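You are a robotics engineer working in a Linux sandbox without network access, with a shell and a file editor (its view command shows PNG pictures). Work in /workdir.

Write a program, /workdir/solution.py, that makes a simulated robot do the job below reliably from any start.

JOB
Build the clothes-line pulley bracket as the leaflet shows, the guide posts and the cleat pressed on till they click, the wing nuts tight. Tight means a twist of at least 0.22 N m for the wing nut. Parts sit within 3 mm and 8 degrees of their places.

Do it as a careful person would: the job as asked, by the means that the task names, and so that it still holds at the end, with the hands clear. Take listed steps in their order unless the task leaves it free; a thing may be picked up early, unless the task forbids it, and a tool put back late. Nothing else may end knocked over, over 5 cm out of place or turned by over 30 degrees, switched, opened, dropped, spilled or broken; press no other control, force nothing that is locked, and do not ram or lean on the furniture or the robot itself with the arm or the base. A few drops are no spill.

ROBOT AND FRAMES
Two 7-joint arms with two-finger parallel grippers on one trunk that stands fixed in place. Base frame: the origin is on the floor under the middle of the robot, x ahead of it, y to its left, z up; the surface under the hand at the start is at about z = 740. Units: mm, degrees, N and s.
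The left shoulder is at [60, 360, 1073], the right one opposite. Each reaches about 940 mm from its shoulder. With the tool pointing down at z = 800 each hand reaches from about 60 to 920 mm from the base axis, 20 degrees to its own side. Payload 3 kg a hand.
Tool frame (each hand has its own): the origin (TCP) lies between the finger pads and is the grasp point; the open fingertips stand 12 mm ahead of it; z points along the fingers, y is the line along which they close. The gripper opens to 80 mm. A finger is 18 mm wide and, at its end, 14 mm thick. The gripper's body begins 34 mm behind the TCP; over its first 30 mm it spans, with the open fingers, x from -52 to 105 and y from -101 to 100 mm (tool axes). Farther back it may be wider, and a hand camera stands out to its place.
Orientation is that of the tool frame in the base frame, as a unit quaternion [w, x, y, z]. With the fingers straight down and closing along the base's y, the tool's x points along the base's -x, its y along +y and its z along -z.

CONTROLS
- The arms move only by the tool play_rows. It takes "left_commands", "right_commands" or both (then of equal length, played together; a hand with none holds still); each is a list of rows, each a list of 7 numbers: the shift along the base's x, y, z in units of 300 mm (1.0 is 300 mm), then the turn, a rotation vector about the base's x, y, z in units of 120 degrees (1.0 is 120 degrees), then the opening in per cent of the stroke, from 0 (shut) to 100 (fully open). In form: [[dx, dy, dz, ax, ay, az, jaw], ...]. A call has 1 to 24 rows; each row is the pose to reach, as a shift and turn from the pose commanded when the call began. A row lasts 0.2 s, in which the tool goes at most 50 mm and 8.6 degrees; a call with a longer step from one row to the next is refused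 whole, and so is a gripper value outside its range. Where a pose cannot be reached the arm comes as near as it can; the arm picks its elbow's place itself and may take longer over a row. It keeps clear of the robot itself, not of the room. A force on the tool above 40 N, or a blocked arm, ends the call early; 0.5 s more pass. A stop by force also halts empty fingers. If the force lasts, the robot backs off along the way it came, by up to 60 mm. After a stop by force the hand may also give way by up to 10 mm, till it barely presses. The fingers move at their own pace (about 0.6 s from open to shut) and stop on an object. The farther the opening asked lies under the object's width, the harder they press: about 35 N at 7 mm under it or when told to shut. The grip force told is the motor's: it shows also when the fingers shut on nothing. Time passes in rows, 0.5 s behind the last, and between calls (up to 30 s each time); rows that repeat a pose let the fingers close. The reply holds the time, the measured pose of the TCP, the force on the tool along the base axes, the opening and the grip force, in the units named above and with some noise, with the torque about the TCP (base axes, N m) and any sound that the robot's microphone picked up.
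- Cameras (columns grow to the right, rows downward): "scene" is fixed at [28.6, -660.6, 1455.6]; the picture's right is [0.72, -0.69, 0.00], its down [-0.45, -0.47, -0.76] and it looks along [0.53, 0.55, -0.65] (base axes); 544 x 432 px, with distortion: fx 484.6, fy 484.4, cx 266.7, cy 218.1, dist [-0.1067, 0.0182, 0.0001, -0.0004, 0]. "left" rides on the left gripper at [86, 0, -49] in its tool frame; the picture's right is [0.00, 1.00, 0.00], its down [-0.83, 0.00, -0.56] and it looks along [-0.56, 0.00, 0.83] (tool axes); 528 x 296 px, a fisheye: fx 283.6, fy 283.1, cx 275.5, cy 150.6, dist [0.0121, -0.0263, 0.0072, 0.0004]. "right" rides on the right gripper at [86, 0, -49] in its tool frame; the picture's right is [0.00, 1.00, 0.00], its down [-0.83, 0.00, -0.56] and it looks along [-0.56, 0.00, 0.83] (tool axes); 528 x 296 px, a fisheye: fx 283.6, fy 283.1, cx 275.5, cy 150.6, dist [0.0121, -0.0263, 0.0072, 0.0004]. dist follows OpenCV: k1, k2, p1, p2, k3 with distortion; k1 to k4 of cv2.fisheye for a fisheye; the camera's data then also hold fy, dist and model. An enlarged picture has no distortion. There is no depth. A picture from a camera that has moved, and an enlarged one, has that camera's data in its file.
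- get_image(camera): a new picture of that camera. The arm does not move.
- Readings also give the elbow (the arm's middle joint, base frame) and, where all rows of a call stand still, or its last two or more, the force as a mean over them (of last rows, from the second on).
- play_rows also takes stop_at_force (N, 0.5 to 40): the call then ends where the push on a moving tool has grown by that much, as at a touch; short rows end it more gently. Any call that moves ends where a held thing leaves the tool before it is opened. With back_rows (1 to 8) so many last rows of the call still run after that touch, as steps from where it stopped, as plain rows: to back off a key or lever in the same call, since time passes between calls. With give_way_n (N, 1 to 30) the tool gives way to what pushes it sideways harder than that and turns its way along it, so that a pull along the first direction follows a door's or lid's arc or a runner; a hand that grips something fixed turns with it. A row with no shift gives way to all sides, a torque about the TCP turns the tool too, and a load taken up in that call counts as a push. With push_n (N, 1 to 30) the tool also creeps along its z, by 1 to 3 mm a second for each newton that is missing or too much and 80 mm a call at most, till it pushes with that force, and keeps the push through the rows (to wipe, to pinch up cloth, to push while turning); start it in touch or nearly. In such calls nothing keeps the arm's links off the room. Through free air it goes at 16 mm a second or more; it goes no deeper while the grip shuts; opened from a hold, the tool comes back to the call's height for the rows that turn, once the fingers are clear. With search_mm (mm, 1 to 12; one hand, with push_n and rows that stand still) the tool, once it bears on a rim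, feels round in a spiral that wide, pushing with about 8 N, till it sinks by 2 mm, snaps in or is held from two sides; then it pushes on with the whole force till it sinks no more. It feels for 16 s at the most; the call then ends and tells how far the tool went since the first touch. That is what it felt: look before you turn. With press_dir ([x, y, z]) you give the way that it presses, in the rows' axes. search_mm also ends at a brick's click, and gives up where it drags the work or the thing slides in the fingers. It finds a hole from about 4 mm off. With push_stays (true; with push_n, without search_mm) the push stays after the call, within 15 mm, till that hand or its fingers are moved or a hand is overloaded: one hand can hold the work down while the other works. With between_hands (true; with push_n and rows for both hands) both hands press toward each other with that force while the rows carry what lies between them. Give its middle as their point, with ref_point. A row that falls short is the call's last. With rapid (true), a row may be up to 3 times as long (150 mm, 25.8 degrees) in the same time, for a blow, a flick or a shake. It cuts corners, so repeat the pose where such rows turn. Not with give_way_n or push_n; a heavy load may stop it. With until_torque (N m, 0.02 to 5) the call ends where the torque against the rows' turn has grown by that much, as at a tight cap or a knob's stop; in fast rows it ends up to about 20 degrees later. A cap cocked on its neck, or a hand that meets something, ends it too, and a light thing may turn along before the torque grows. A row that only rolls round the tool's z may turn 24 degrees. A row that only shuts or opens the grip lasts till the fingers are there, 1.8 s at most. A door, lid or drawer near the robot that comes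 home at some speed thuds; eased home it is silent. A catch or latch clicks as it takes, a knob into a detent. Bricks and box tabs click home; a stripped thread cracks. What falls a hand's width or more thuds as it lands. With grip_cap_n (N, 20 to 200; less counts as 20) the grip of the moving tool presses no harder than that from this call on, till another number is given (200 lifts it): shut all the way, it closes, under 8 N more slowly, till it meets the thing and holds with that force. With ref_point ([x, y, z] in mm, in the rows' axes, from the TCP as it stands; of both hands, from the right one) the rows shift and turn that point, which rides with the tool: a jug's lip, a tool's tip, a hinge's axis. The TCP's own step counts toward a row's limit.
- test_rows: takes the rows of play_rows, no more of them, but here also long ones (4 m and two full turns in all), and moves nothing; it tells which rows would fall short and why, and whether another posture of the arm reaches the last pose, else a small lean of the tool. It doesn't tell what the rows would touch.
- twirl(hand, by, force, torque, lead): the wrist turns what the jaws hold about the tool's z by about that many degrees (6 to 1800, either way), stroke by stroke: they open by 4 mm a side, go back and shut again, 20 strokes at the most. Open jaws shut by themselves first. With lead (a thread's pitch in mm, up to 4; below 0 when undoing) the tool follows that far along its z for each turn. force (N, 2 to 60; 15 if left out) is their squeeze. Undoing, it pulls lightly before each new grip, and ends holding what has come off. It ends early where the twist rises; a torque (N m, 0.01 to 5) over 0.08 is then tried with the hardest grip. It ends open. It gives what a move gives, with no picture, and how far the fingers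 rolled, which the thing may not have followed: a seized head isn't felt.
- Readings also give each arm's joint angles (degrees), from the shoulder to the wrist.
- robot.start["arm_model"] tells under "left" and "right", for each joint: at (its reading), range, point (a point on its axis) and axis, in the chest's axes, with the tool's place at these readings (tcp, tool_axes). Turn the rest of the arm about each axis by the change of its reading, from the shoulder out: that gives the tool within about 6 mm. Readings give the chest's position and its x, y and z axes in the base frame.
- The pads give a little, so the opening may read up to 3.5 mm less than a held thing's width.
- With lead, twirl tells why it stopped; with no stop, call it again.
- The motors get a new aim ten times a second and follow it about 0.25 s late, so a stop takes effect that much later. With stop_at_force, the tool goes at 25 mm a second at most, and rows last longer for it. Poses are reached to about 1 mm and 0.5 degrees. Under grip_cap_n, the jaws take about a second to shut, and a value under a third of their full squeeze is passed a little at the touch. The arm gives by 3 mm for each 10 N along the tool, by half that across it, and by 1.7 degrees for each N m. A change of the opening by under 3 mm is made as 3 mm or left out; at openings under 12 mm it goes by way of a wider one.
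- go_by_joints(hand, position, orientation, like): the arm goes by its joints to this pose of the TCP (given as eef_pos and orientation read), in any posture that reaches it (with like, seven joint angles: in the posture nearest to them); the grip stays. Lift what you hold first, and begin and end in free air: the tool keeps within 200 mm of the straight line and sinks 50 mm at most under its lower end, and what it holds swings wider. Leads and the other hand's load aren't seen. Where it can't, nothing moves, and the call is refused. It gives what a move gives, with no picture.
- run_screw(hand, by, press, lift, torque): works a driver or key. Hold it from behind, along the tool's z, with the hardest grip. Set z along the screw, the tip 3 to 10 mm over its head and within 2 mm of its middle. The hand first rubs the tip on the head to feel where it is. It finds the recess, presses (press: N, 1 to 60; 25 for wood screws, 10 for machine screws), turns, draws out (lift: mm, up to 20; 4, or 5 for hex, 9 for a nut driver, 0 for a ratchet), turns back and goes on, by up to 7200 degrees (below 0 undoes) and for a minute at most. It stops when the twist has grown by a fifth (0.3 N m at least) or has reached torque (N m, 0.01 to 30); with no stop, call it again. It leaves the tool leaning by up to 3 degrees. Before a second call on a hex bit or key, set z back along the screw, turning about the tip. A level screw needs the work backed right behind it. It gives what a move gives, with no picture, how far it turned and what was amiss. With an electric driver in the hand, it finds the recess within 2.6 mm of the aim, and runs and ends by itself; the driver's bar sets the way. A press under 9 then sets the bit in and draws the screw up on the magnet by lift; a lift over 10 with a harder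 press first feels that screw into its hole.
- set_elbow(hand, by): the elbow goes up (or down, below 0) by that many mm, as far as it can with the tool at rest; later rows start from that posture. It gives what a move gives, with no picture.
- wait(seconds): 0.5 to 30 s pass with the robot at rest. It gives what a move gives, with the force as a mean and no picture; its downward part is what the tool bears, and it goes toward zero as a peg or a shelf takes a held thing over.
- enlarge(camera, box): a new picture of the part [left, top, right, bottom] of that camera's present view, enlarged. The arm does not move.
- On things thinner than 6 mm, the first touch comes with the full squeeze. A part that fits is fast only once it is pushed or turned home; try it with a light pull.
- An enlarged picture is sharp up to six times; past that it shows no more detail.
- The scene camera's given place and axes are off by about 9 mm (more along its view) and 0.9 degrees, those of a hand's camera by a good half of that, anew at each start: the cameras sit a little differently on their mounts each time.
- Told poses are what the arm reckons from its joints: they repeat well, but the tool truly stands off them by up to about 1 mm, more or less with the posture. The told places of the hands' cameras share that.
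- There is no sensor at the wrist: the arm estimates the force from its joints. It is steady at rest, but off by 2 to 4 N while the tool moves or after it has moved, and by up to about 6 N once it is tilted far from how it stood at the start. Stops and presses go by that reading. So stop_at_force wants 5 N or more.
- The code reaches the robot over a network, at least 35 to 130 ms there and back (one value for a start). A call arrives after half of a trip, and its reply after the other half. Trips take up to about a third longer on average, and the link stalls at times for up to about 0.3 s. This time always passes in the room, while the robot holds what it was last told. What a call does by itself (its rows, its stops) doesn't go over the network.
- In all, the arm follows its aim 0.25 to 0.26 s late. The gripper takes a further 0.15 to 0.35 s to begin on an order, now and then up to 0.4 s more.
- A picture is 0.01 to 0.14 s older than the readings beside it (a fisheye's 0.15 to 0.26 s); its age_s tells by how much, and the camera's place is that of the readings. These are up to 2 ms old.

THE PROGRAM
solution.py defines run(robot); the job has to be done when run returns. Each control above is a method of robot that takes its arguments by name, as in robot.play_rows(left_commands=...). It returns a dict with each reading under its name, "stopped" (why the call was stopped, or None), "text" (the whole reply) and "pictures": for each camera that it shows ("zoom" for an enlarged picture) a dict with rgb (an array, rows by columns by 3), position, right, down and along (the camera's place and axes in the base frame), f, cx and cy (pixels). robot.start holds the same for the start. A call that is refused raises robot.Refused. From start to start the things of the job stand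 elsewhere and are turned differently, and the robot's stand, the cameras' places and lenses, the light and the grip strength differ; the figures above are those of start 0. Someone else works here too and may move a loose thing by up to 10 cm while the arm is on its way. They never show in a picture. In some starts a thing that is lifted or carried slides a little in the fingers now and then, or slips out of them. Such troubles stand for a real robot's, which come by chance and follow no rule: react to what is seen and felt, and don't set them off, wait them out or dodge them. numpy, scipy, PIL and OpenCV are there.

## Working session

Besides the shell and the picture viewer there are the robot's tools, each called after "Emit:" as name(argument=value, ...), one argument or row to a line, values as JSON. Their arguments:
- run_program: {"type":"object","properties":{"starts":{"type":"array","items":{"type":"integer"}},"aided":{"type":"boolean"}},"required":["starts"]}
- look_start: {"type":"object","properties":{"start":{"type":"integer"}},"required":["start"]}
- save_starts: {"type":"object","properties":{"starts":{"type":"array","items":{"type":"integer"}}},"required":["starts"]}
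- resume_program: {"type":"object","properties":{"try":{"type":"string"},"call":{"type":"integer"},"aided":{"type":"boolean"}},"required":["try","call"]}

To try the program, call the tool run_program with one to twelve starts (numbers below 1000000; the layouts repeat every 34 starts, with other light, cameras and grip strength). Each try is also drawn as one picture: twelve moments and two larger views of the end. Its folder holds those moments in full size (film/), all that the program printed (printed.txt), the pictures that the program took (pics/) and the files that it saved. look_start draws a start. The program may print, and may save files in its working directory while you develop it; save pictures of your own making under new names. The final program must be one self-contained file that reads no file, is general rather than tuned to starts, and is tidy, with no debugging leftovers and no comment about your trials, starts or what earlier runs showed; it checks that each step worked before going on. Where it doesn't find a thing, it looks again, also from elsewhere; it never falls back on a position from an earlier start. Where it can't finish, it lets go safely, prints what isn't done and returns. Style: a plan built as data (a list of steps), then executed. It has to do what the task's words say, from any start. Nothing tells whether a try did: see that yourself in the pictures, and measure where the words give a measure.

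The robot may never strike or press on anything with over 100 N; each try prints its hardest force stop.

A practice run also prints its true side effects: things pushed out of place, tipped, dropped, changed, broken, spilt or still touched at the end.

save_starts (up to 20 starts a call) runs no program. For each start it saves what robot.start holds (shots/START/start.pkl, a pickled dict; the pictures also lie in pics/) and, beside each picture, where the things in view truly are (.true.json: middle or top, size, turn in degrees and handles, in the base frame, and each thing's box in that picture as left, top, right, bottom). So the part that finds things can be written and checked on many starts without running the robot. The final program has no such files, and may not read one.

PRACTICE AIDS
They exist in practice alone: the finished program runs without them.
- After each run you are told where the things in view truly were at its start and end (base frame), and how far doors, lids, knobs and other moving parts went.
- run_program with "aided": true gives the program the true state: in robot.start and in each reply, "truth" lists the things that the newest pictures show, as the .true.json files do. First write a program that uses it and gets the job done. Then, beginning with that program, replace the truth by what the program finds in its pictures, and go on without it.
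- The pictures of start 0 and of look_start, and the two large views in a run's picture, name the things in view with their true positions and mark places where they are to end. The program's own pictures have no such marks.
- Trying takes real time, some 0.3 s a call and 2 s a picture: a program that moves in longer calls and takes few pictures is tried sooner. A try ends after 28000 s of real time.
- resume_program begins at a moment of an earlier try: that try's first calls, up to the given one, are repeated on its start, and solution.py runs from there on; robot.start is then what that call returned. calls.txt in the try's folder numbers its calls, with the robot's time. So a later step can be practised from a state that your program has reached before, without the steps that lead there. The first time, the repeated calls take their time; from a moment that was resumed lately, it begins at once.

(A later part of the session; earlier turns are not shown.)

```bash
cd /workdir && cat src/30_vision.py src/35_finding.py
```

```text
# ---------------------------------------------------------------- pictures and outline fitting

def camera_pose(picture):
    pose = shift(*picture["position"])
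    axes = np.array([picture["right"], picture["down"], picture["along"]], float).T
    pose[:3, :3] = Rotation.from_matrix(axes).as_matrix()
    return pose


class View:
    """An enlarged picture; `mount` corrects the camera's told place and axes."""

    def __init__(self, picture, mount, fingers):
        self.rgb = np.ascontiguousarray(picture["rgb"])
        self.focal = float(picture["f"])
        self.centre = np.array([picture["cx"], picture["cy"]], float)
        self.size = np.array(self.rgb.shape[1::-1])
        self.told = camera_pose(picture)
        self.remount(mount)
        self.fingers = fingers
        tone = np.log(self.rgb.astype(np.float32) + 25)
        crisp = cv2.GaussianBlur(tone, (0, 0), 1.2) - cv2.GaussianBlur(tone, (0, 0), 4.0)
        self.slopes = [cv2.Sobel(crisp, cv2.CV_32F, *order, scale=1 / 8) for order in ((1, 0), (0, 1))]
        self.grain = max(float(np.median(np.linalg.norm(self.slopes[0], axis=2))), 0.0012)

    @cached_property
    def colours(self):
        """Masks by colour, judged against the wood of the table in this picture."""
        tone = np.log(cv2.GaussianBlur(self.rgb.astype(np.float32), (0, 0), 1) + 10)
        red, yellow, light = tone[..., 0] - tone[..., 1], tone[..., 1] - tone[..., 2], tone[..., 1]
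        warm = (red > 0.04) & (red < 0.45) & (yellow > 0.1) & (yellow < 0.5)
        wood = (np.median(red[warm]), np.median(yellow[warm])) if warm.mean() > 0.05 else (0.17, 0.27)
        red, yellow = red - wood[0], yellow - wood[1]
        masks = {"green": (red < -0.33) & (yellow > -0.15), "red": (red > 0.25) & (red > yellow + 0.25)}
        masks["brass"] = (yellow > 0.2) & (red > -0.2) & ~masks["red"]
        masks["grey"] = (red + yellow < -0.22) & ~masks["green"]
        masks["other"] = masks["green"] | masks["red"] | masks["brass"] | masks["grey"]
        masks["wood"] = ~masks["other"] & (light > np.median(light[warm] if warm.any() else light) - 0.55)
        round_about = cv2.medianBlur(np.clip(light * 40, 0, 255).astype(np.uint8), 75) / 40
        masks["dark"] = masks["grey"] & (light < round_about - 0.25)
        return masks

    def beside(self, others, margin=4):
        """Where neither the fingers nor these things are in the way."""
        free = np.ones(self.rgb.shape[:2], bool)
        for thing, pixels in [*((other, margin) for other in others), (self.fingers, 12)]:
            free &= cv2.dilate(self.silhouette(*thing), np.ones((2 * pixels + 1,) * 2, np.uint8)) == 0
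        return free

    def remount(self, mount):
        self.camera = self.camera_for(mount)

    def camera_for(self, mount):
        return self.told @ nudged(np.eye(4), mount)

    def pixels(self, pose, points, camera=None):
        local = carry(inverse(self.camera if camera is None else camera) @ pose, points)
        return self.centre + self.focal * local[..., :2] / np.maximum(local[..., 2:], 1.0)

    def on_level(self, pixels, z):
        flat = (np.asarray(pixels, float) - self.centre) / self.focal
        rays = np.concatenate([flat, np.ones_like(flat[..., :1])], -1) @ self.camera[:3, :3].T
        eye = place_of(self.camera)
        return eye + rays * (z - eye[2]) / np.minimum(rays[..., 2:], -1e-3)

    def scale_at(self, point):
        """Pixels per mm."""
        return self.focal / carry(inverse(self.camera), point)[2]

    def edges(self, shape, pose, others=()):
        """Points (in the shape's frame), pixels, normals and weights of the edges in this picture."""
        eye = place_of(self.camera)
        points, tangents, weights = shape.edges(carry(inverse(pose), eye))
        pixels = self.pixels(pose, points)
        ahead = self.pixels(pose, points + 0.1 * tangents) - pixels
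        span = np.linalg.norm(ahead, axis=1) + 1e-9
        weights = weights * np.minimum(1, span / np.percentile(span, 80))
        seen = ((pixels > 4) & (pixels < self.size - 5)).all(1)
        for other, other_pose in [*others, self.fingers]:
            back = inverse(other_pose)
            seen &= ~other.hides(carry(back @ pose, points), carry(back, eye))
        return points[seen], pixels[seen], (ahead[:, ::-1] * (1, -1) / span[:, None])[seen], weights[seen]

    def nearest_edges(self, pixels, normals, reach):
        """For each point, how far along its normal the picture has an edge, and how surely (0 to 1)."""
        steps = np.arange(-math.ceil(reach) - 1, math.ceil(reach) + 2)
        where = (pixels[:, None] + steps[None, :, None] * normals[:, None]).astype(np.float32)
        across, down = (cv2.remap(slope, where, None, cv2.INTER_LINEAR) for slope in self.slopes)
        nx, ny = normals[:, None, None, 0], normals[:, None, None, 1]
        strength = np.linalg.norm(across * nx + down * ny, axis=2)
        clean = strength - 1.2 * np.linalg.norm(across * ny - down * nx, axis=2)
        before, here, after = strength[:, :-2], strength[:, 1:-1], strength[:, 2:]
        sure = np.clip(clean[:, 1:-1] / (4 * self.grain) - 0.3, 0, 1) * ((here >= before) & (here > after))
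        merit = sure * np.sqrt(here) * np.exp(-0.5 * (steps[1:-1] / reach) ** 2)
        pick = np.arange(len(pixels)), merit.argmax(1)
        bend = np.minimum(before[pick] + after[pick] - 2 * here[pick], -1e-9)
        fine = np.clip(0.5 * (before[pick] - after[pick]) / bend, -0.5, 0.5)
        return steps[1:-1][pick[1]] + fine, sure[pick]

    def silhouette(self, shape, pose):
        mask = np.zeros(self.rgb.shape[:2], np.uint8)
        for corners in shape.pieces:
            pixels = np.clip(self.pixels(pose, corners), -9000, 9000)
            cv2.fillConvexPoly(mask, cv2.convexHull(np.round(pixels).astype(np.int32)), 1)
        return mask


def fit_outline(shape, views, pose_of, leeway, reaches=(2.5, 1.5, 0.8, 0.5, 0.4), others=(), mount_of=None,
                first=None):
    """The parameters, each kept within about its leeway, for which the shape's edges lie on the pictures'."""
    leeway = np.array(leeway, float)
    values = np.zeros(len(leeway)) if first is None else first
    for reach in reaches:
        matches = []
        for view in views:
            if mount_of:
                view.remount(mount_of(values))
            points, pixels, normals, weights = view.edges(shape, pose_of(values), others)
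            if len(points) < 8:
                continue
            scale = view.scale_at(carry(pose_of(values), points.mean(0)))
            offsets, sure = view.nearest_edges(pixels, normals, max(2.0, reach * scale))
            matches.append((view, points, normals / scale, pixels + offsets[:, None] * normals, weights * sure))
        if not matches:
            break

        def misses(trial):
            pose = pose_of(trial)
            return np.concatenate([
                ((view.pixels(pose, points, mount_of and view.camera_for(mount_of(trial))) - goal) * normals).sum(1)
                for view, points, normals, goal, _ in matches])

        weights = np.concatenate([match[4] for match in matches])
        base, start = misses(values), values.copy()
        slopes = np.array([(misses(values + step) - base) / 1e-3 for step in 1e-3 * np.eye(len(values))]).T
        for width in (1.0, 0.5, 0.3, 0.3):
            trust = weights / (1 + ((base + slopes @ (values - start)) / (width * reach)) ** 2) / 0.3 ** 2
            normal = slopes.T @ (slopes * trust[:, None]) + np.diag(leeway ** -2)
            values = np.linalg.solve(normal, slopes.T @ (trust * (slopes @ start - base)))
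    return values


def support(shape, view, pose, others=(), within=0.45):
    """The share of the shape's edges that the picture shows within so many mm."""
    points, pixels, normals, weights = view.edges(shape, pose, others)
    if len(points) < 8:
        return 0.0
    reach = max(1.5, within * view.scale_at(carry(pose, points.mean(0))))
    offsets, sure = view.nearest_edges(pixels, normals, reach)
    return float((weights * sure * (np.abs(offsets) <= reach)).sum() / weights.sum())


def refine(shape, view, pose, leeway, others=(), **options):
    """The pose fitted to the picture, with a leeway for each shift and turn (0 holds it)."""
    free = np.flatnonzero(leeway)

    def pose_of(values):
        change = np.zeros(6)
        change[free] = values
        return nudged(pose, change)

    return pose_of(fit_outline(shape, [view], pose_of, np.array(leeway, float)[free], others=others, **options))


def best_matches(shape, view, poses, reach, others=(), count=4):
    """Slides each pose up to `reach` mm over the picture; the best few, moved to where they match."""
    pitch, bins = 3, 12
    scale = view.scale_at(place_of(poses[0]))
    span = max(1, round(reach * scale / pitch))
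    across, down = view.slopes
    xx, xy, yy = (across * across).sum(2), (across * down).sum(2), (down * down).sum(2)
    maps = []
    for angle in np.arange(bins) * math.pi / bins:
        along = xx * math.cos(angle) ** 2 + xy * math.sin(2 * angle) + yy * math.sin(angle) ** 2
        clean = np.sqrt(np.maximum(along, 0)) - 1.5 * np.sqrt(np.maximum(xx + yy - along, 0))
        sure = cv2.dilate(np.clip(clean / (5 * view.grain) - 0.4, 0, 1), np.ones((5, 5), np.uint8))
        maps.append(np.pad(cv2.GaussianBlur(sure, (0, 0), 1.5)[::pitch, ::pitch], span + 1))
    windows = np.lib.stride_tricks.sliding_window_view(np.array(maps), (2 * span + 1,) * 2, axis=(1, 2))
    found = []
    for pose in poses:
        points, pixels, normals, weights = view.edges(shape, pose, others)
        if len(points) < 8:
            continue
        some = slice(None, None, 1 + len(points) // 200)
        columns, rows = np.round(pixels[some] / pitch).astype(int).T + 1
        which = np.round(np.arctan2(normals[some, 1], normals[some, 0]) * bins / math.pi).astype(int) % bins
        scores = np.tensordot(weights[some] / weights[some].sum(), windows[which, rows, columns], 1)
        row, column = np.unravel_index(scores.argmax(), scores.shape)
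        middle = carry(pose, points.mean(0))
        there = view.on_level(view.pixels(np.eye(4), middle) + pitch * np.array([column - span, row - span]),
                              middle[2])
        found.append((float(scores.max()), shift(*(there - middle)) @ pose))
    return [pose for _, pose in sorted(found, key=lambda match: -match[0])[:count]]


# ---------------------------------------------------------------- finding things

class Grid:
    """Square cells over the table; rows run along x, columns along y."""
    LOW, HIGH = np.array([100.0, -900.0]), np.array([1300.0, 900.0])

    def __init__(self, cell):
        self.cell = cell
        self.size = tuple(np.round((self.HIGH - self.LOW) / cell).astype(int))
        self.places = self.LOW + cell * np.stack(np.indices(self.size), -1)

    def index(self, points):
        cells = np.round((np.asarray(points)[..., :2] - self.LOW) / self.cell).astype(int)
        return np.clip(cells[..., 0], 0, self.size[0] - 1), np.clip(cells[..., 1], 0, self.size[1] - 1)

    def disc(self, radius):
        return cv2.getStructuringElement(cv2.MORPH_ELLIPSE, (2 * round(radius / self.cell) + 1,) * 2)

    def tally(self, views, height, others=()):
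        """For each cell at that height, how many views show wood there and how many show something else."""
        points = np.dstack([self.places, np.full(self.size, TABLE + height)])
        counts = np.zeros((2, *self.size), np.float32)
        for view in views:
            where = np.clip(view.pixels(np.eye(4), points), -9, 9999).astype(np.float32)
            free = view.beside(others, 8)
            for count, colour in zip(counts, ("wood", "other")):
                count += cv2.remap((view.colours[colour] & free).astype(np.float32), where, None, cv2.INTER_LINEAR)
        return counts


def find_patch(views, height, filled, bare, yaws, avoid=()):
    """The pose at which the `filled` rectangles (x, x, y, y) show no wood and the `bare` ones do, and how well."""
    grid = Grid(4.0)
    wood, other = grid.tally(views, height)
    picture = np.where(other + wood > 0, (other - wood) / np.maximum(other + wood, 1) / 2, -0.1)
    picture = picture.astype(np.float32)
    for pose, (x0, x1, y0, y1) in avoid:
        local = (grid.places - pose[:2, 3]) @ pose[:2, :2]
        picture[((local > (x0, y0)) & (local < (x1, y1))).all(-1)] = -0.2
    offsets = grid.cell * (np.stack(np.indices((131, 131)), -1) - 65)
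    best = -1.0, None
    for yaw in yaws:
        local = offsets @ turn(z=yaw)[:2, :2]
        inner, outer = (np.any([((local >= (x0, y0)) & (local <= (x1, y1))).all(-1) for x0, x1, y0, y1 in boxes], 0)
                        for boxes in (filled, bare))
        pattern = (inner / inner.sum() - outer / outer.sum()).astype(np.float32)
        scores = cv2.filter2D(picture, -1, pattern, borderType=cv2.BORDER_CONSTANT)
        if scores.max() > best[0]:
            place = grid.places[np.unravel_index(scores.argmax(), scores.shape)]
            best = float(scores.max()), shift(*place, TABLE) @ turn(z=yaw)
    return best


def find_strip(views, height, half_length, half_width, avoid):
    x, y = half_length, half_width
    bare = [(-x, x, y + 5, y + 17), (-x, x, -y - 17, -y - 5), (x + 8, x + 40, -y, y), (-x - 40, -x - 8, -y, y)]
    return find_patch(views, height, [(-x, x, 2 - y, y - 2)], bare, range(0, 180, 2), avoid)


def fit_flat(shape, views, pose, leeway, reaches, others=()):
    """The pose, shifted and turned on the table, that fits all the views."""
    def pose_of(values):
        return nudged(pose, np.array([values[0], values[1], 0, 0, 0, values[2]]))
    return pose_of(fit_outline(shape, views, pose_of, leeway, reaches, others))


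def mean_support(shape, views, pose, within, others=()):
    counts = [len(view.edges(shape, pose, others)[0]) + 1e-6 for view in views]
    return float(np.average([support(shape, view, pose, others, within) for view in views], weights=counts))


def find_leaflet(views):
    bare = [(-22, -6, -200, 200), (-10, 25, 216, 250), (-10, 25, -250, -216)]
    score, pose = find_patch(views, 0, [(4, 40, -204, 204)], bare, range(-24, 25, 2))
    if score < 0.6:
        raise Trouble("the leaflet was not seen")
    return fit_flat(SHAPES["leaflet"], views, pose, (8, 15, 2), (12, 8, 6, 4, 3))


def find_bracket(views, leaflet):
    shape = SHAPES["bracket"]
    score, pose = find_strip(views, DECK, 199, 17.5, [(leaflet, (0, 400, -260, 260))])
    if score < 0.5:
        raise Trouble("the bracket was not seen")
    guesses = [pose @ turn(z=yaw) @ shift(along) for yaw in (0, 180) for along in (-16, 0, 16, 32)]
    fits = [fit_flat(shape, views, guess, (15, 15, 2), (10, 7, 5, 3, 2)) for guess in guesses]
    return max(fits, key=lambda fit: mean_support(shape, views, fit, 2))


def find_bar(views, leaflet, bracket):
    shape = SHAPES["bar"]
    avoid = [(leaflet, (0, 400, -260, 260)), (bracket, (-215, 205, -24, 24))]
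    score, pose = find_strip(views, 20, 140, 12.5, avoid)
    if score < 0.6:
        return None
    fits = [fit_flat(shape, views, raised(pose, height), (12, 12, 2), (8, 6, 4, 3, 2)) for height in (14, 0)]
    return max(fits, key=lambda fit: mean_support(shape, views, fit, 1.5) + 0.1 * (fit[2, 3] > TABLE + 1))


def overlap(name, view, pose, others):
    """How well the part's silhouette agrees with the patch of its colour there."""
    size = 2 * round(4 * view.scale_at(place_of(pose))) + 1
    outline = view.silhouette(SHAPES[name], pose)
    counted = (cv2.dilate(outline, np.ones((size, size), np.uint8)) > 0) & view.beside(others, 0)
    colour = KINDS[name].colour
    masks = [view.colours[colour]] + ([view.colours["dark"]] if colour == "grey" else [])
    return max((mask & (outline > 0))[counted].sum() / max((mask | (outline > 0))[counted].sum(), 1) for mask in masks)


def merit(name, view, pose, others):
    """From 0 to 1, how surely the picture shows the part at that pose."""
    return 0.6 * support(SHAPES[name], view, pose, others) + 0.4 * overlap(name, view, pose, others)


def identify(names, view, place, reach, others, step=15):
    """The merit, name and pose of the best explanation for what lies near the place."""
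    found = [(0.0, names[0], shift(*place))]
    for name in names:
        shape = SHAPES[name]
        for pose in best_matches(shape, view, resting_poses(name, place, step), reach, others, count=5):
            spin = 0 if KINDS[name].round and abs(pose[2, 2]) > 0.9 else 12
            pose = refine(shape, view, pose, (3, 3, 0, 0, 0, spin), others)
            found.append((merit(name, view, pose, others), name, pose))
    return max(found, key=lambda match: match[0])


def blobs(view, others):
    """Colour, place and area of each patch that has the size of a part."""
    free = view.beside(others)
    for colour in ("green", "red", "brass", "grey", "dark"):
        mask = cv2.morphologyEx(view.colours[colour].astype(np.uint8), cv2.MORPH_OPEN, np.ones((3, 3), np.uint8))
        mask = cv2.morphologyEx(mask & free, cv2.MORPH_CLOSE, np.ones((5, 5), np.uint8))
        _, _, stats, centres = cv2.connectedComponentsWithStats(mask)
        for (left, top, wide, high, count), centre in zip(stats[1:], centres[1:]):
            place = view.on_level(centre, TABLE + 10)
            area = count / view.scale_at(place) ** 2
            whole = min(left, top) > 0 and (np.array([left + wide, top + high]) < view.size).all()
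            low, high = {"green": (700, 6000), "red": (250, 1800)}.get(colour, (90, 1100))
            if whole and low < area < high:
                yield "grey" if colour == "dark" else colour, place


@dataclass(eq=False)
class Part:
    name: str
    pose: np.ndarray
    merit: float = 1.0

    @property
    def middle(self):
        return middle_of(self.name, self.pose)


def find_parts(views, others, possible):
    """The small parts that the views show at possible places, the surest first."""
    sightings = [(length((place - place_of(view.camera))[:2]), colour, place, view)
                 for view in views for colour, place in blobs(view, others) if possible(place)]
    parts = []
    for _, colour, place, view in sorted(sightings, key=lambda sighting: sighting[0]):
        if any(part.merit > 0.7 and length((part.middle - place)[:2]) < 18 for part in parts):
            continue
        names = [name for name, kind in KINDS.items() if kind.colour == colour and name != "bar"]
        score, name, pose = identify(names, view, place, 8, others, step=20)
        if score > 0.5:
            parts.append(Part(name, pose, score))
    kept = []
    for part in sorted(parts, key=lambda part: -part.merit):
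        if all(length((part.middle - other.middle)[:2]) > 18 for other in kept):
            kept.append(part)
    return kept


def open_end_down(view, pose):
    """A post's pose, ends swapped if need be, and how plainly its seam tells: it lies farther from the open end."""
    eye = carry(inverse(pose), place_of(view.camera))
    angles = math.atan2(eye[1], eye[0]) + np.radians(np.arange(-56, 57, 2))
    heights = np.arange(6, 15.01, 0.05)
    points = np.stack(np.broadcast_arrays(7 * np.cos(angles)[:, None], 7 * np.sin(angles)[:, None], heights), -1)
    tone = np.log(view.rgb.astype(np.float32).mean(2) + 15)
    strip = cv2.remap(tone, view.pixels(pose, points).astype(np.float32), None, cv2.INTER_LINEAR)
    lines = cv2.GaussianBlur(strip, (0, 0), 2, sigmaY=4) - cv2.GaussianBlur(strip, (0, 0), 8, sigmaY=4)
    strength = np.sqrt((lines ** 2).mean(0))
    right, wrong = (strength[np.abs(heights - height) < 0.8].max() for height in (12.45, 8.55))
    return (pose, right / wrong) if right > wrong else (pose @ shift(z=21) @ turn(x=180), wrong / right)


def calibrate(views, bar):
    """The camera's mount, and the keeper bar's pose, from pictures of the bar taken at several headings."""
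    shape = SHAPES["bar"]
    leeway = np.array([5, 5, 6, 0.6, 0.6, 0.6, 15, 15, 3])

    def pose_of(values):
        return nudged(bar, np.array([values[6], values[7], 0, 0, 0, values[8]]))

    marks = []
    for view in views:
        view.remount(np.zeros(6))
        guesses = best_matches(shape, view, [bar @ turn(z=yaw) for yaw in (-3, -1.5, 0, 1.5, 3)], 32, count=3)
        fits = [refine(shape, view, guess, (4, 4, 6, 1, 1, 2), reaches=(3, 2, 1.5, 1, 0.6)) for guess in guesses]
        points, pixels, _, _ = view.edges(shape, max(fits, key=lambda fit: support(shape, view, fit)))
        marks.append((view, points[::25], pixels[::25]))

    def misses(values):
        return np.concatenate([values / leeway] + [
            (view.pixels(pose_of(values), points, view.camera_for(values[:6])) - pixels).ravel() / 4
            for view, points, pixels in marks])

    first = least_squares(misses, np.zeros(9), loss="soft_l1").x
    values = fit_outline(shape, views, pose_of, leeway, (3, 2, 1.5, 0.8, 0.5, 0.4), mount_of=lambda v: v[:6], first=first)
    for view in views:
        view.remount(values[:6])
    if min(support(shape, view, pose_of(values), within=0.8) for view in views) < 0.55:
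        raise Trouble("the pictures of the keeper bar do not agree")
    return values[:6], pose_of(values)
```

```bash
cd /workdir && cat src/40_arm.py src/50_world.py
```

```text
# ---------------------------------------------------------------- one arm

def skin(corners, spacing):
    """Points all over the hull of the corners."""
    points = []
    for triangle in corners[ConvexHull(corners).simplices]:
        count = math.ceil(max(length(side) for side in triangle - np.roll(triangle, 1, axis=0)) / spacing * 2)
        shares = np.array([(a, b, count - a - b) for a in range(count + 1) for b in range(count + 1 - a)])
        points.append(shares @ triangle / count)
    points = np.vstack(points)
    _, firsts = np.unique(np.round(points / spacing), axis=0, return_index=True)
    return np.vstack([corners, points[firsts]])


FINGER = [box((-9, 9), (0, 15), (-6, 12)), np.vstack([box((-10, 10), (8, 18), (-5,)), box((-12, 12), (12, 38), (-36,))])]
FINGER_SKIN = np.vstack([skin(piece, 4) for piece in FINGER])
HAND_SKIN = np.vstack([
    skin(np.vstack([box((-30, 30), (-101, 101), (-34,)), box((-52, 52), (-101, 101), (-45, -115))]), 9),
    skin(slab([(70, -56), (91, -44), (101, -53), (106, -62), (118, -80), (90, -100), (40, -115)], 46), 9),
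    skin(np.vstack([lathe((58, -115), (58, -275), sides=12), lathe((70, -130), (70, -200), x=20, sides=12)]), 25),
])


def both_fingers(points, opening):
    one = points + (0, opening / 2, 0)
    return [one, one * (1, -1, 1)]


@lru_cache(maxsize=None)
def fingers_shape(opening):
    """The fingers, a little too large, for hiding what lies behind them."""
    grown = [piece + 0.6 * np.sign(piece - piece.mean(0)) for piece in FINGER]
    return Shape([side for piece in grown for side in both_fingers(piece, opening)], spacing=50)


@lru_cache(maxsize=None)
def hand_skin(opening):
    return np.vstack([HAND_SKIN, *both_fingers(FINGER_SKIN, opening)])


@lru_cache(maxsize=None)
def floor_for(tilt):
    """The lowest height of the TCP at which a hand with this tilt stays off the table."""
    return TABLE + 1.2 - carry(tool_pose((0, 0, 0), 0, tilt), hand_skin(0))[:, 2].min()


class Arm:
    def __init__(self, robot, hand):
        start = robot.start
        self.robot, self.hand = robot, hand
        self.side = 1 if hand == "left" else -1
        chest = shift(*start["chest position"])
        chest[:3, :3] = np.array(start["chest axes"]).T
        self.kinematics = Kinematics(start["arm_model"][hand], chest)
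        self._note(start)
        self.aim = self.pose
        self.jaw = 80.0
        self.mount = np.zeros(6)
        self.lens = start["pictures"][hand]
        self.camera = inverse(self.pose) @ camera_pose(self.lens)

    def _note(self, reply):
        def reading(name):
            return np.array(reply[f"{self.hand}_{name}"], float)
        self.pose = shift(*reading("eef_pos"))
        self.pose[:3, :3] = Rotation.from_quat(np.roll(reading("orientation"), -1)).as_matrix()
        self.joints, self.force, self.moment = reading("joint angles"), reading("force"), reading("moment")
        self.width = float(reading("gripper_width"))
        self.reply = reply
        return reply

    def call(self, name, **arguments):
        return self._note(getattr(self.robot, name)(**arguments))

    def play(self, poses, **options):
        """Plays one row for each pose; tells why the call was stopped, if it was."""
        rows = [[*((place_of(pose) - place_of(self.aim)) / 300), *(turn_between(self.aim, pose) / 120),
                 self.jaw / 0.8] for pose in poses]
        reply = self.call("play_rows", **{f"{self.hand}_commands": np.array(rows).tolist()}, **options)
        self.aim = self.pose if reply["stopped"] or "push_n" in options else poses[-1]
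        return reply["stopped"]

    def glide(self, pose, step=45.0, rest=0, **options):
        """Goes to the pose in a straight line."""
        change = np.r_[place_of(pose) - place_of(self.aim), turn_between(self.aim, pose)]
        count = max(1, math.ceil(max(length(change[:3]) / step, length(change[3:]) / 8.2)))
        poses = [nudged(self.aim, change * (k + 1) / count) for k in range(count)] + [pose] * rest
        for first in range(0, len(poses), 24):
            stopped = self.play(poses[first:first + 24], **options)
            if stopped:
                return stopped
        return None

    def settle(self, pose, within=0.3):
        """Takes out what is left between the measured pose and the wanted one."""
        for _ in range(3):
            miss = np.r_[place_of(pose) - place_of(self.pose), turn_between(self.pose, pose)]
            if length(miss[:2]) < within and abs(miss[2]) < 2 * within and length(miss[3:]) < within:
                break
            if length(miss) > 5:
                raise Trouble("the hand did not get to its place")
            self.play([nudged(self.aim, miss)] * 2)
        self.aim = pose

    def set_jaw(self, opening, **options):
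        self.jaw = float(np.clip(opening, 0, 80))
        return self.play([self.aim], **options)

    def swing(self, pose, joints):
        """Goes to the pose by the joints, into the given posture."""
        orientation = np.roll(Rotation.from_matrix(pose[:3, :3]).as_quat(), 1)
        reply = self.call("go_by_joints", hand=self.hand, position=place_of(pose).tolist(),
                          orientation=orientation.tolist(), like=joints.tolist())
        self.aim = self.pose if reply["stopped"] else pose
        return reply["stopped"]

    def lens_pixel(self, x, y):
        """Where a direction (x, y, 1) in the camera's frame lies in its fisheye picture."""
        lens, radius = self.lens, math.hypot(x, y) + 1e-9
        angle = math.atan(radius)
        bent = angle * (1 + sum(k * angle ** (2 * n + 2) for n, k in enumerate(lens["dist"])))
        return lens["cx"] + lens["f"] * bent * x / radius, lens["cy"] + lens["fy"] * bent * y / radius

    def look(self, point, radius):
        """An enlarged picture that reaches about `radius` mm round the point."""
        local = carry(inverse(self.pose @ self.camera @ nudged(np.eye(4), self.mount)), point)
        x, y, half = np.array([local[0], local[1], radius]) / max(local[2], 20.0)
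        rows, columns = self.lens["rgb"].shape[:2]
        (left, one), (right, other) = self.lens_pixel(x - half, y), self.lens_pixel(x + half, y)
        row = np.clip((one + other) / 2, 5, rows - 5)
        frame = np.clip(left, 0, columns - 20), row - 5, np.clip(right, 20, columns), row + 5
        reply = self.robot.enlarge(camera=self.hand, box=[int(round(value)) for value in frame])
        return View(reply["pictures"]["zoom"], self.mount, (fingers_shape(round(self.width)), self.pose))


# ---------------------------------------------------------------- what stands where

class World:
    """The things on the table, and from them a map of heights that the hand has to stay above."""

    def __init__(self):
        self.grid = Grid(2.0)
        self.leaflet = self.bracket = self.rest = None
        self.loose = []
        self.fitted = []
        self.table = np.ones(self.grid.size, bool)
        self.clutter = np.zeros(self.grid.size, bool)
        self.bare = np.zeros(self.grid.size, bool)

    def things(self, without=None):
        """Shapes and poses of all that is known."""
        named = [("leaflet", self.leaflet), ("bracket", self.bracket), ("rest", self.rest),
                 *((step.name, self.bracket @ step.seat) for step in self.fitted),
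                 *((part.name, part.pose) for part in self.loose if part is not without)]
        return [(SHAPES[name], pose) for name, pose in named if pose is not None]

    def around(self, place, radius, without=None):
        """The known things that come within the radius of the place, and so may hide it."""
        def near(shape, pose):
            local = carry(inverse(pose), place)
            return length(local - np.clip(local, shape.corners.min(0), shape.corners.max(0))) < radius
        return [thing for thing in self.things(without) if near(*thing)]

    def read_table(self, views):
        """Finds the table's outline and what unknown things stand on it."""
        grid = self.grid
        wood, other = grid.tally(views, 0, self.things())
        plain = cv2.morphologyEx((wood > 0.5).astype(np.uint8), cv2.MORPH_OPEN, grid.disc(20))
        _, labels, stats, _ = cv2.connectedComponentsWithStats(plain)
        large = 1 + np.flatnonzero(stats[1:, cv2.CC_STAT_AREA] * grid.cell ** 2 > 150 ** 2)
        if not len(large):
            raise Trouble("the table was not seen")
        outline = cv2.convexHull(cv2.findNonZero(np.isin(labels, large).astype(np.uint8)))
        table = cv2.fillConvexPoly(np.zeros(grid.size, np.uint8), outline, 1)
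        strange = ((other > 0.5) & (wood < 0.5)).astype(np.uint8)
        self.table = table > 0
        self.clutter = cv2.morphologyEx(strange, cv2.MORPH_OPEN, grid.disc(4)) & table > 0
        self.bare = cv2.erode(table, grid.disc(50)) > 0

    def could_hold_part(self, place):
        """True on the table, but not behind the leaflet's face or amid unknown things."""
        local = carry(inverse(self.leaflet), place)
        rim = self.grid.index(place + ring(38, 0))
        return (self.table[self.grid.index(place)] and not (local[0] > 0 and abs(local[1]) < 213)
                and self.clutter[rim].mean() < 0.6)

    def heights(self, without=None):
        grid = self.grid
        heights = np.where(self.clutter, 46, 0).astype(np.float32)
        for part in self.loose:
            heights[np.linalg.norm(grid.places - part.middle[:2], axis=2) < 55] = 0
        for shape, pose in self.things(without):
            if shape is SHAPES["leaflet"]:
                continue
            for piece in shape.pieces:
                corners = carry(pose, piece)
                outline = cv2.convexHull(np.stack(grid.index(corners)[::-1], -1).astype(np.int32))
                covered = cv2.fillConvexPoly(np.zeros(grid.size, np.uint8), outline, 1) > 0
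                heights[covered] = np.maximum(heights[covered], corners[:, 2].max() - TABLE)
        if self.leaflet is not None:
            depth, across = np.moveaxis((grid.places - self.leaflet[:2, 3]) @ self.leaflet[:2, :2], -1, 0)
            behind = (depth > -2) & (depth < 200) & (np.abs(across) < 213)
            heights[behind] = np.minimum(8 + 1.9 * depth[behind], 310)
        return Heights(grid, cv2.dilate(heights, grid.disc(4)) + TABLE)


@dataclass
class Heights:
    grid: Grid
    tops: np.ndarray

    def gap(self, points):
        """How far the lowest of the points stays above the things; the bare table asks for less room."""
        tops = self.tops[self.grid.index(points)]
        return float((points[:, 2] - tops - np.where(tops > TABLE, 3, 0)).min())

    def hand_gap(self, pose, opening):
        return self.gap(carry(pose, hand_skin(round(opening))))

    def arm_gap(self, arm, joints, opening):
        pose, points, _ = arm.kinematics.forward(joints)
        forearm = [points[5] + share * (points[3] - points[5]) + ring(70, -50, sides=8) for share in (0, 0.3, 0.6)]
        return min(self.hand_gap(pose, opening), self.gap(np.vstack(forearm)))

    @cached_property
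    def room(self):
        """For each cell, the distance to the nearest thing."""
        return self.grid.cell * cv2.distanceTransform((self.tops <= TABLE).astype(np.uint8), cv2.DIST_L2, 3)


# ---------------------------------------------------------------- choosing grips and places

CRUISE = TABLE + 150


@dataclass
class Reach:
    """A pose of a hand, with the postures at it and straight above it at cruising height."""
    arm: Arm
    pose: np.ndarray
    joints: np.ndarray
    above: np.ndarray

    @property
    def strain(self):
        return max(self.arm.kinematics.strain(joints) for joints in (self.joints, self.above))


def cruising(pose):
    return raised(pose, max(0.0, CRUISE - pose[2, 3]))


def reach_for(arm, pose, opening, heights):
    """None unless the hand can come down to the pose without touching anything."""
    if heights.hand_gap(pose, opening) < 0:
        return None
    joints = arm.kinematics.posture(pose)
    above = None if joints is None else arm.kinematics.solve(cruising(pose), joints, relax=False)
    if above is None or min(joints[3], above[3]) < 38 or heights.arm_gap(arm, joints, opening) < -0.5:
        return None
    return Reach(arm, pose, joints, above)


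def easiest(options, enough=4):
    """Of (cost, Reach or None, ...) tuples in rising cost, the best among the first few that can be reached."""
    found = []
    for option in options:
        if option[1] is not None:
            found.append(option)
            if len(found) >= enough:
                break
    return min(found, key=lambda option: option[0] + option[1].strain, default=None)


@dataclass
class Grip:
    pose: np.ndarray
    heading: float
    tilt: float
    width: float            # between the pads when they hold
    opening: float          # on the way down
    held: np.ndarray        # the part's pose in the tool's frame


def grips_on(name, pose, tilts):
    """Every grip with level jaws on the part."""
    kind, lean = KINDS[name], lean_of(pose)
    waist = kind.waists[0] if lean < 45 else kind.waists[1] if lean < 150 else 7
    if not kind.round:
        closings = [(bearing(pose[:3, axis]), width, waist) for axis, width in enumerate(kind.widths[:2]) if width]
    elif 45 < lean < 135:
        closings = [(bearing(pose[:3, 2]) + 90, kind.widths[0], waist)]
    else:
        closings = [(angle, kind.widths[0], waist) for angle in range(0, 180, 15)]
    if 75 < lean < 105:
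        closings.append((bearing(pose[:3, 2]), kind.widths[2], kind.widths[2] / 2))
    grips = []
    for tilt in tilts:
        for closing, width, along in closings:
            for heading in (wrapped(closing - 90), wrapped(closing + 90)):
                tool = tool_pose(carry(pose, (0, 0, along)), heading, tilt) @ shift(z=-3)
                tool = raised(tool, max(0.0, floor_for(tilt) - tool[2, 3]))
                held = inverse(tool) @ pose
                opening = 2 * np.abs(carry(held, SHAPES[name].corners)[:, 1]).max() + 15
                grips.append(Grip(tool, heading, tilt, width, opening, held))
    return grips


def turns_left(name, pose):
    """The quarter turns that the part is from standing upright."""
    lean = lean_of(pose)
    if name == "pulley":
        lean = min(lean, 180 - lean)
    return 0 if lean <= KINDS[name].steady + 1 else 1 if lean < 125 else 2


def awkward(arm, pose):
    """A quick guess at how hard the pose is for the arm."""
    wrist = place_of(pose) - 207 * pose[:3, 2] - arm.kinematics.shoulder
    roll = abs(wrapped(bearing(pose[:3, 0]) - bearing(wrist) - 180))
    return 0.2 * max(0.0, length(wrist) - 650) + 0.08 * roll


def easiest_grip(arms, grips, heights, enough=4):
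    """The (cost, Reach, Grip) that suits one of the arms best."""
    pairs = sorted(((awkward(arm, grip.pose) + 0.3 * abs(grip.tilt), arm, grip) for arm in arms for grip in grips),
                   key=lambda pair: pair[0])
    return easiest(((cost, reach_for(arm, grip.pose, grip.opening, heights), grip) for cost, arm, grip in pairs), enough)


def setting_down(name, grip, tilt):
    """The tool's pose over the origin, heading 0, for letting go at that tilt; and how far the part then falls."""
    tool = tool_pose((0, 0, 0), 0, tilt)
    part = tool @ grip.held
    tool = shift(*(place_of(on_table(name, part)) - place_of(part) - middle_of(name, part) * (1, 1, 0))) @ tool
    fall = max(0.0, floor_for(tilt) - tool[2, 3])
    return raised(tool, fall), fall


def tilt_for_turning(name, grip):
    """The tilt that brings the part a quarter turn nearer to upright, or None."""
    goal = turns_left(name, grip.pose @ grip.held) - 1
    options = []
    for tilt in range(-27, 61):
        tool, fall = setting_down(name, grip, tilt)
        lean = lean_of(tool @ grip.held)
        off = abs(lean - 90) if goal else min(lean, 180 - lean) if name == "pulley" else lean
        if off <= (25 if goal else KINDS[name].steady) and fall <= (9 if goal else 0.5):
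            options.append((off + 2 * fall + 0.6 * max(0, tilt - 56), tilt))
    return min(options)[1] if options and goal >= 0 else None


def settled(name, pose):
    """The resting pose that the part falls into from this one."""
    poses = resting_poses(name, middle_of(name, pose), 5)
    axes = [2] if KINDS[name].round else [0, 2]
    return max(poses, key=lambda rest: rest[:3, 2] @ pose[:3, 2] + abs(rest[:3, axes[0]] @ pose[:3, axes[0]]))
```

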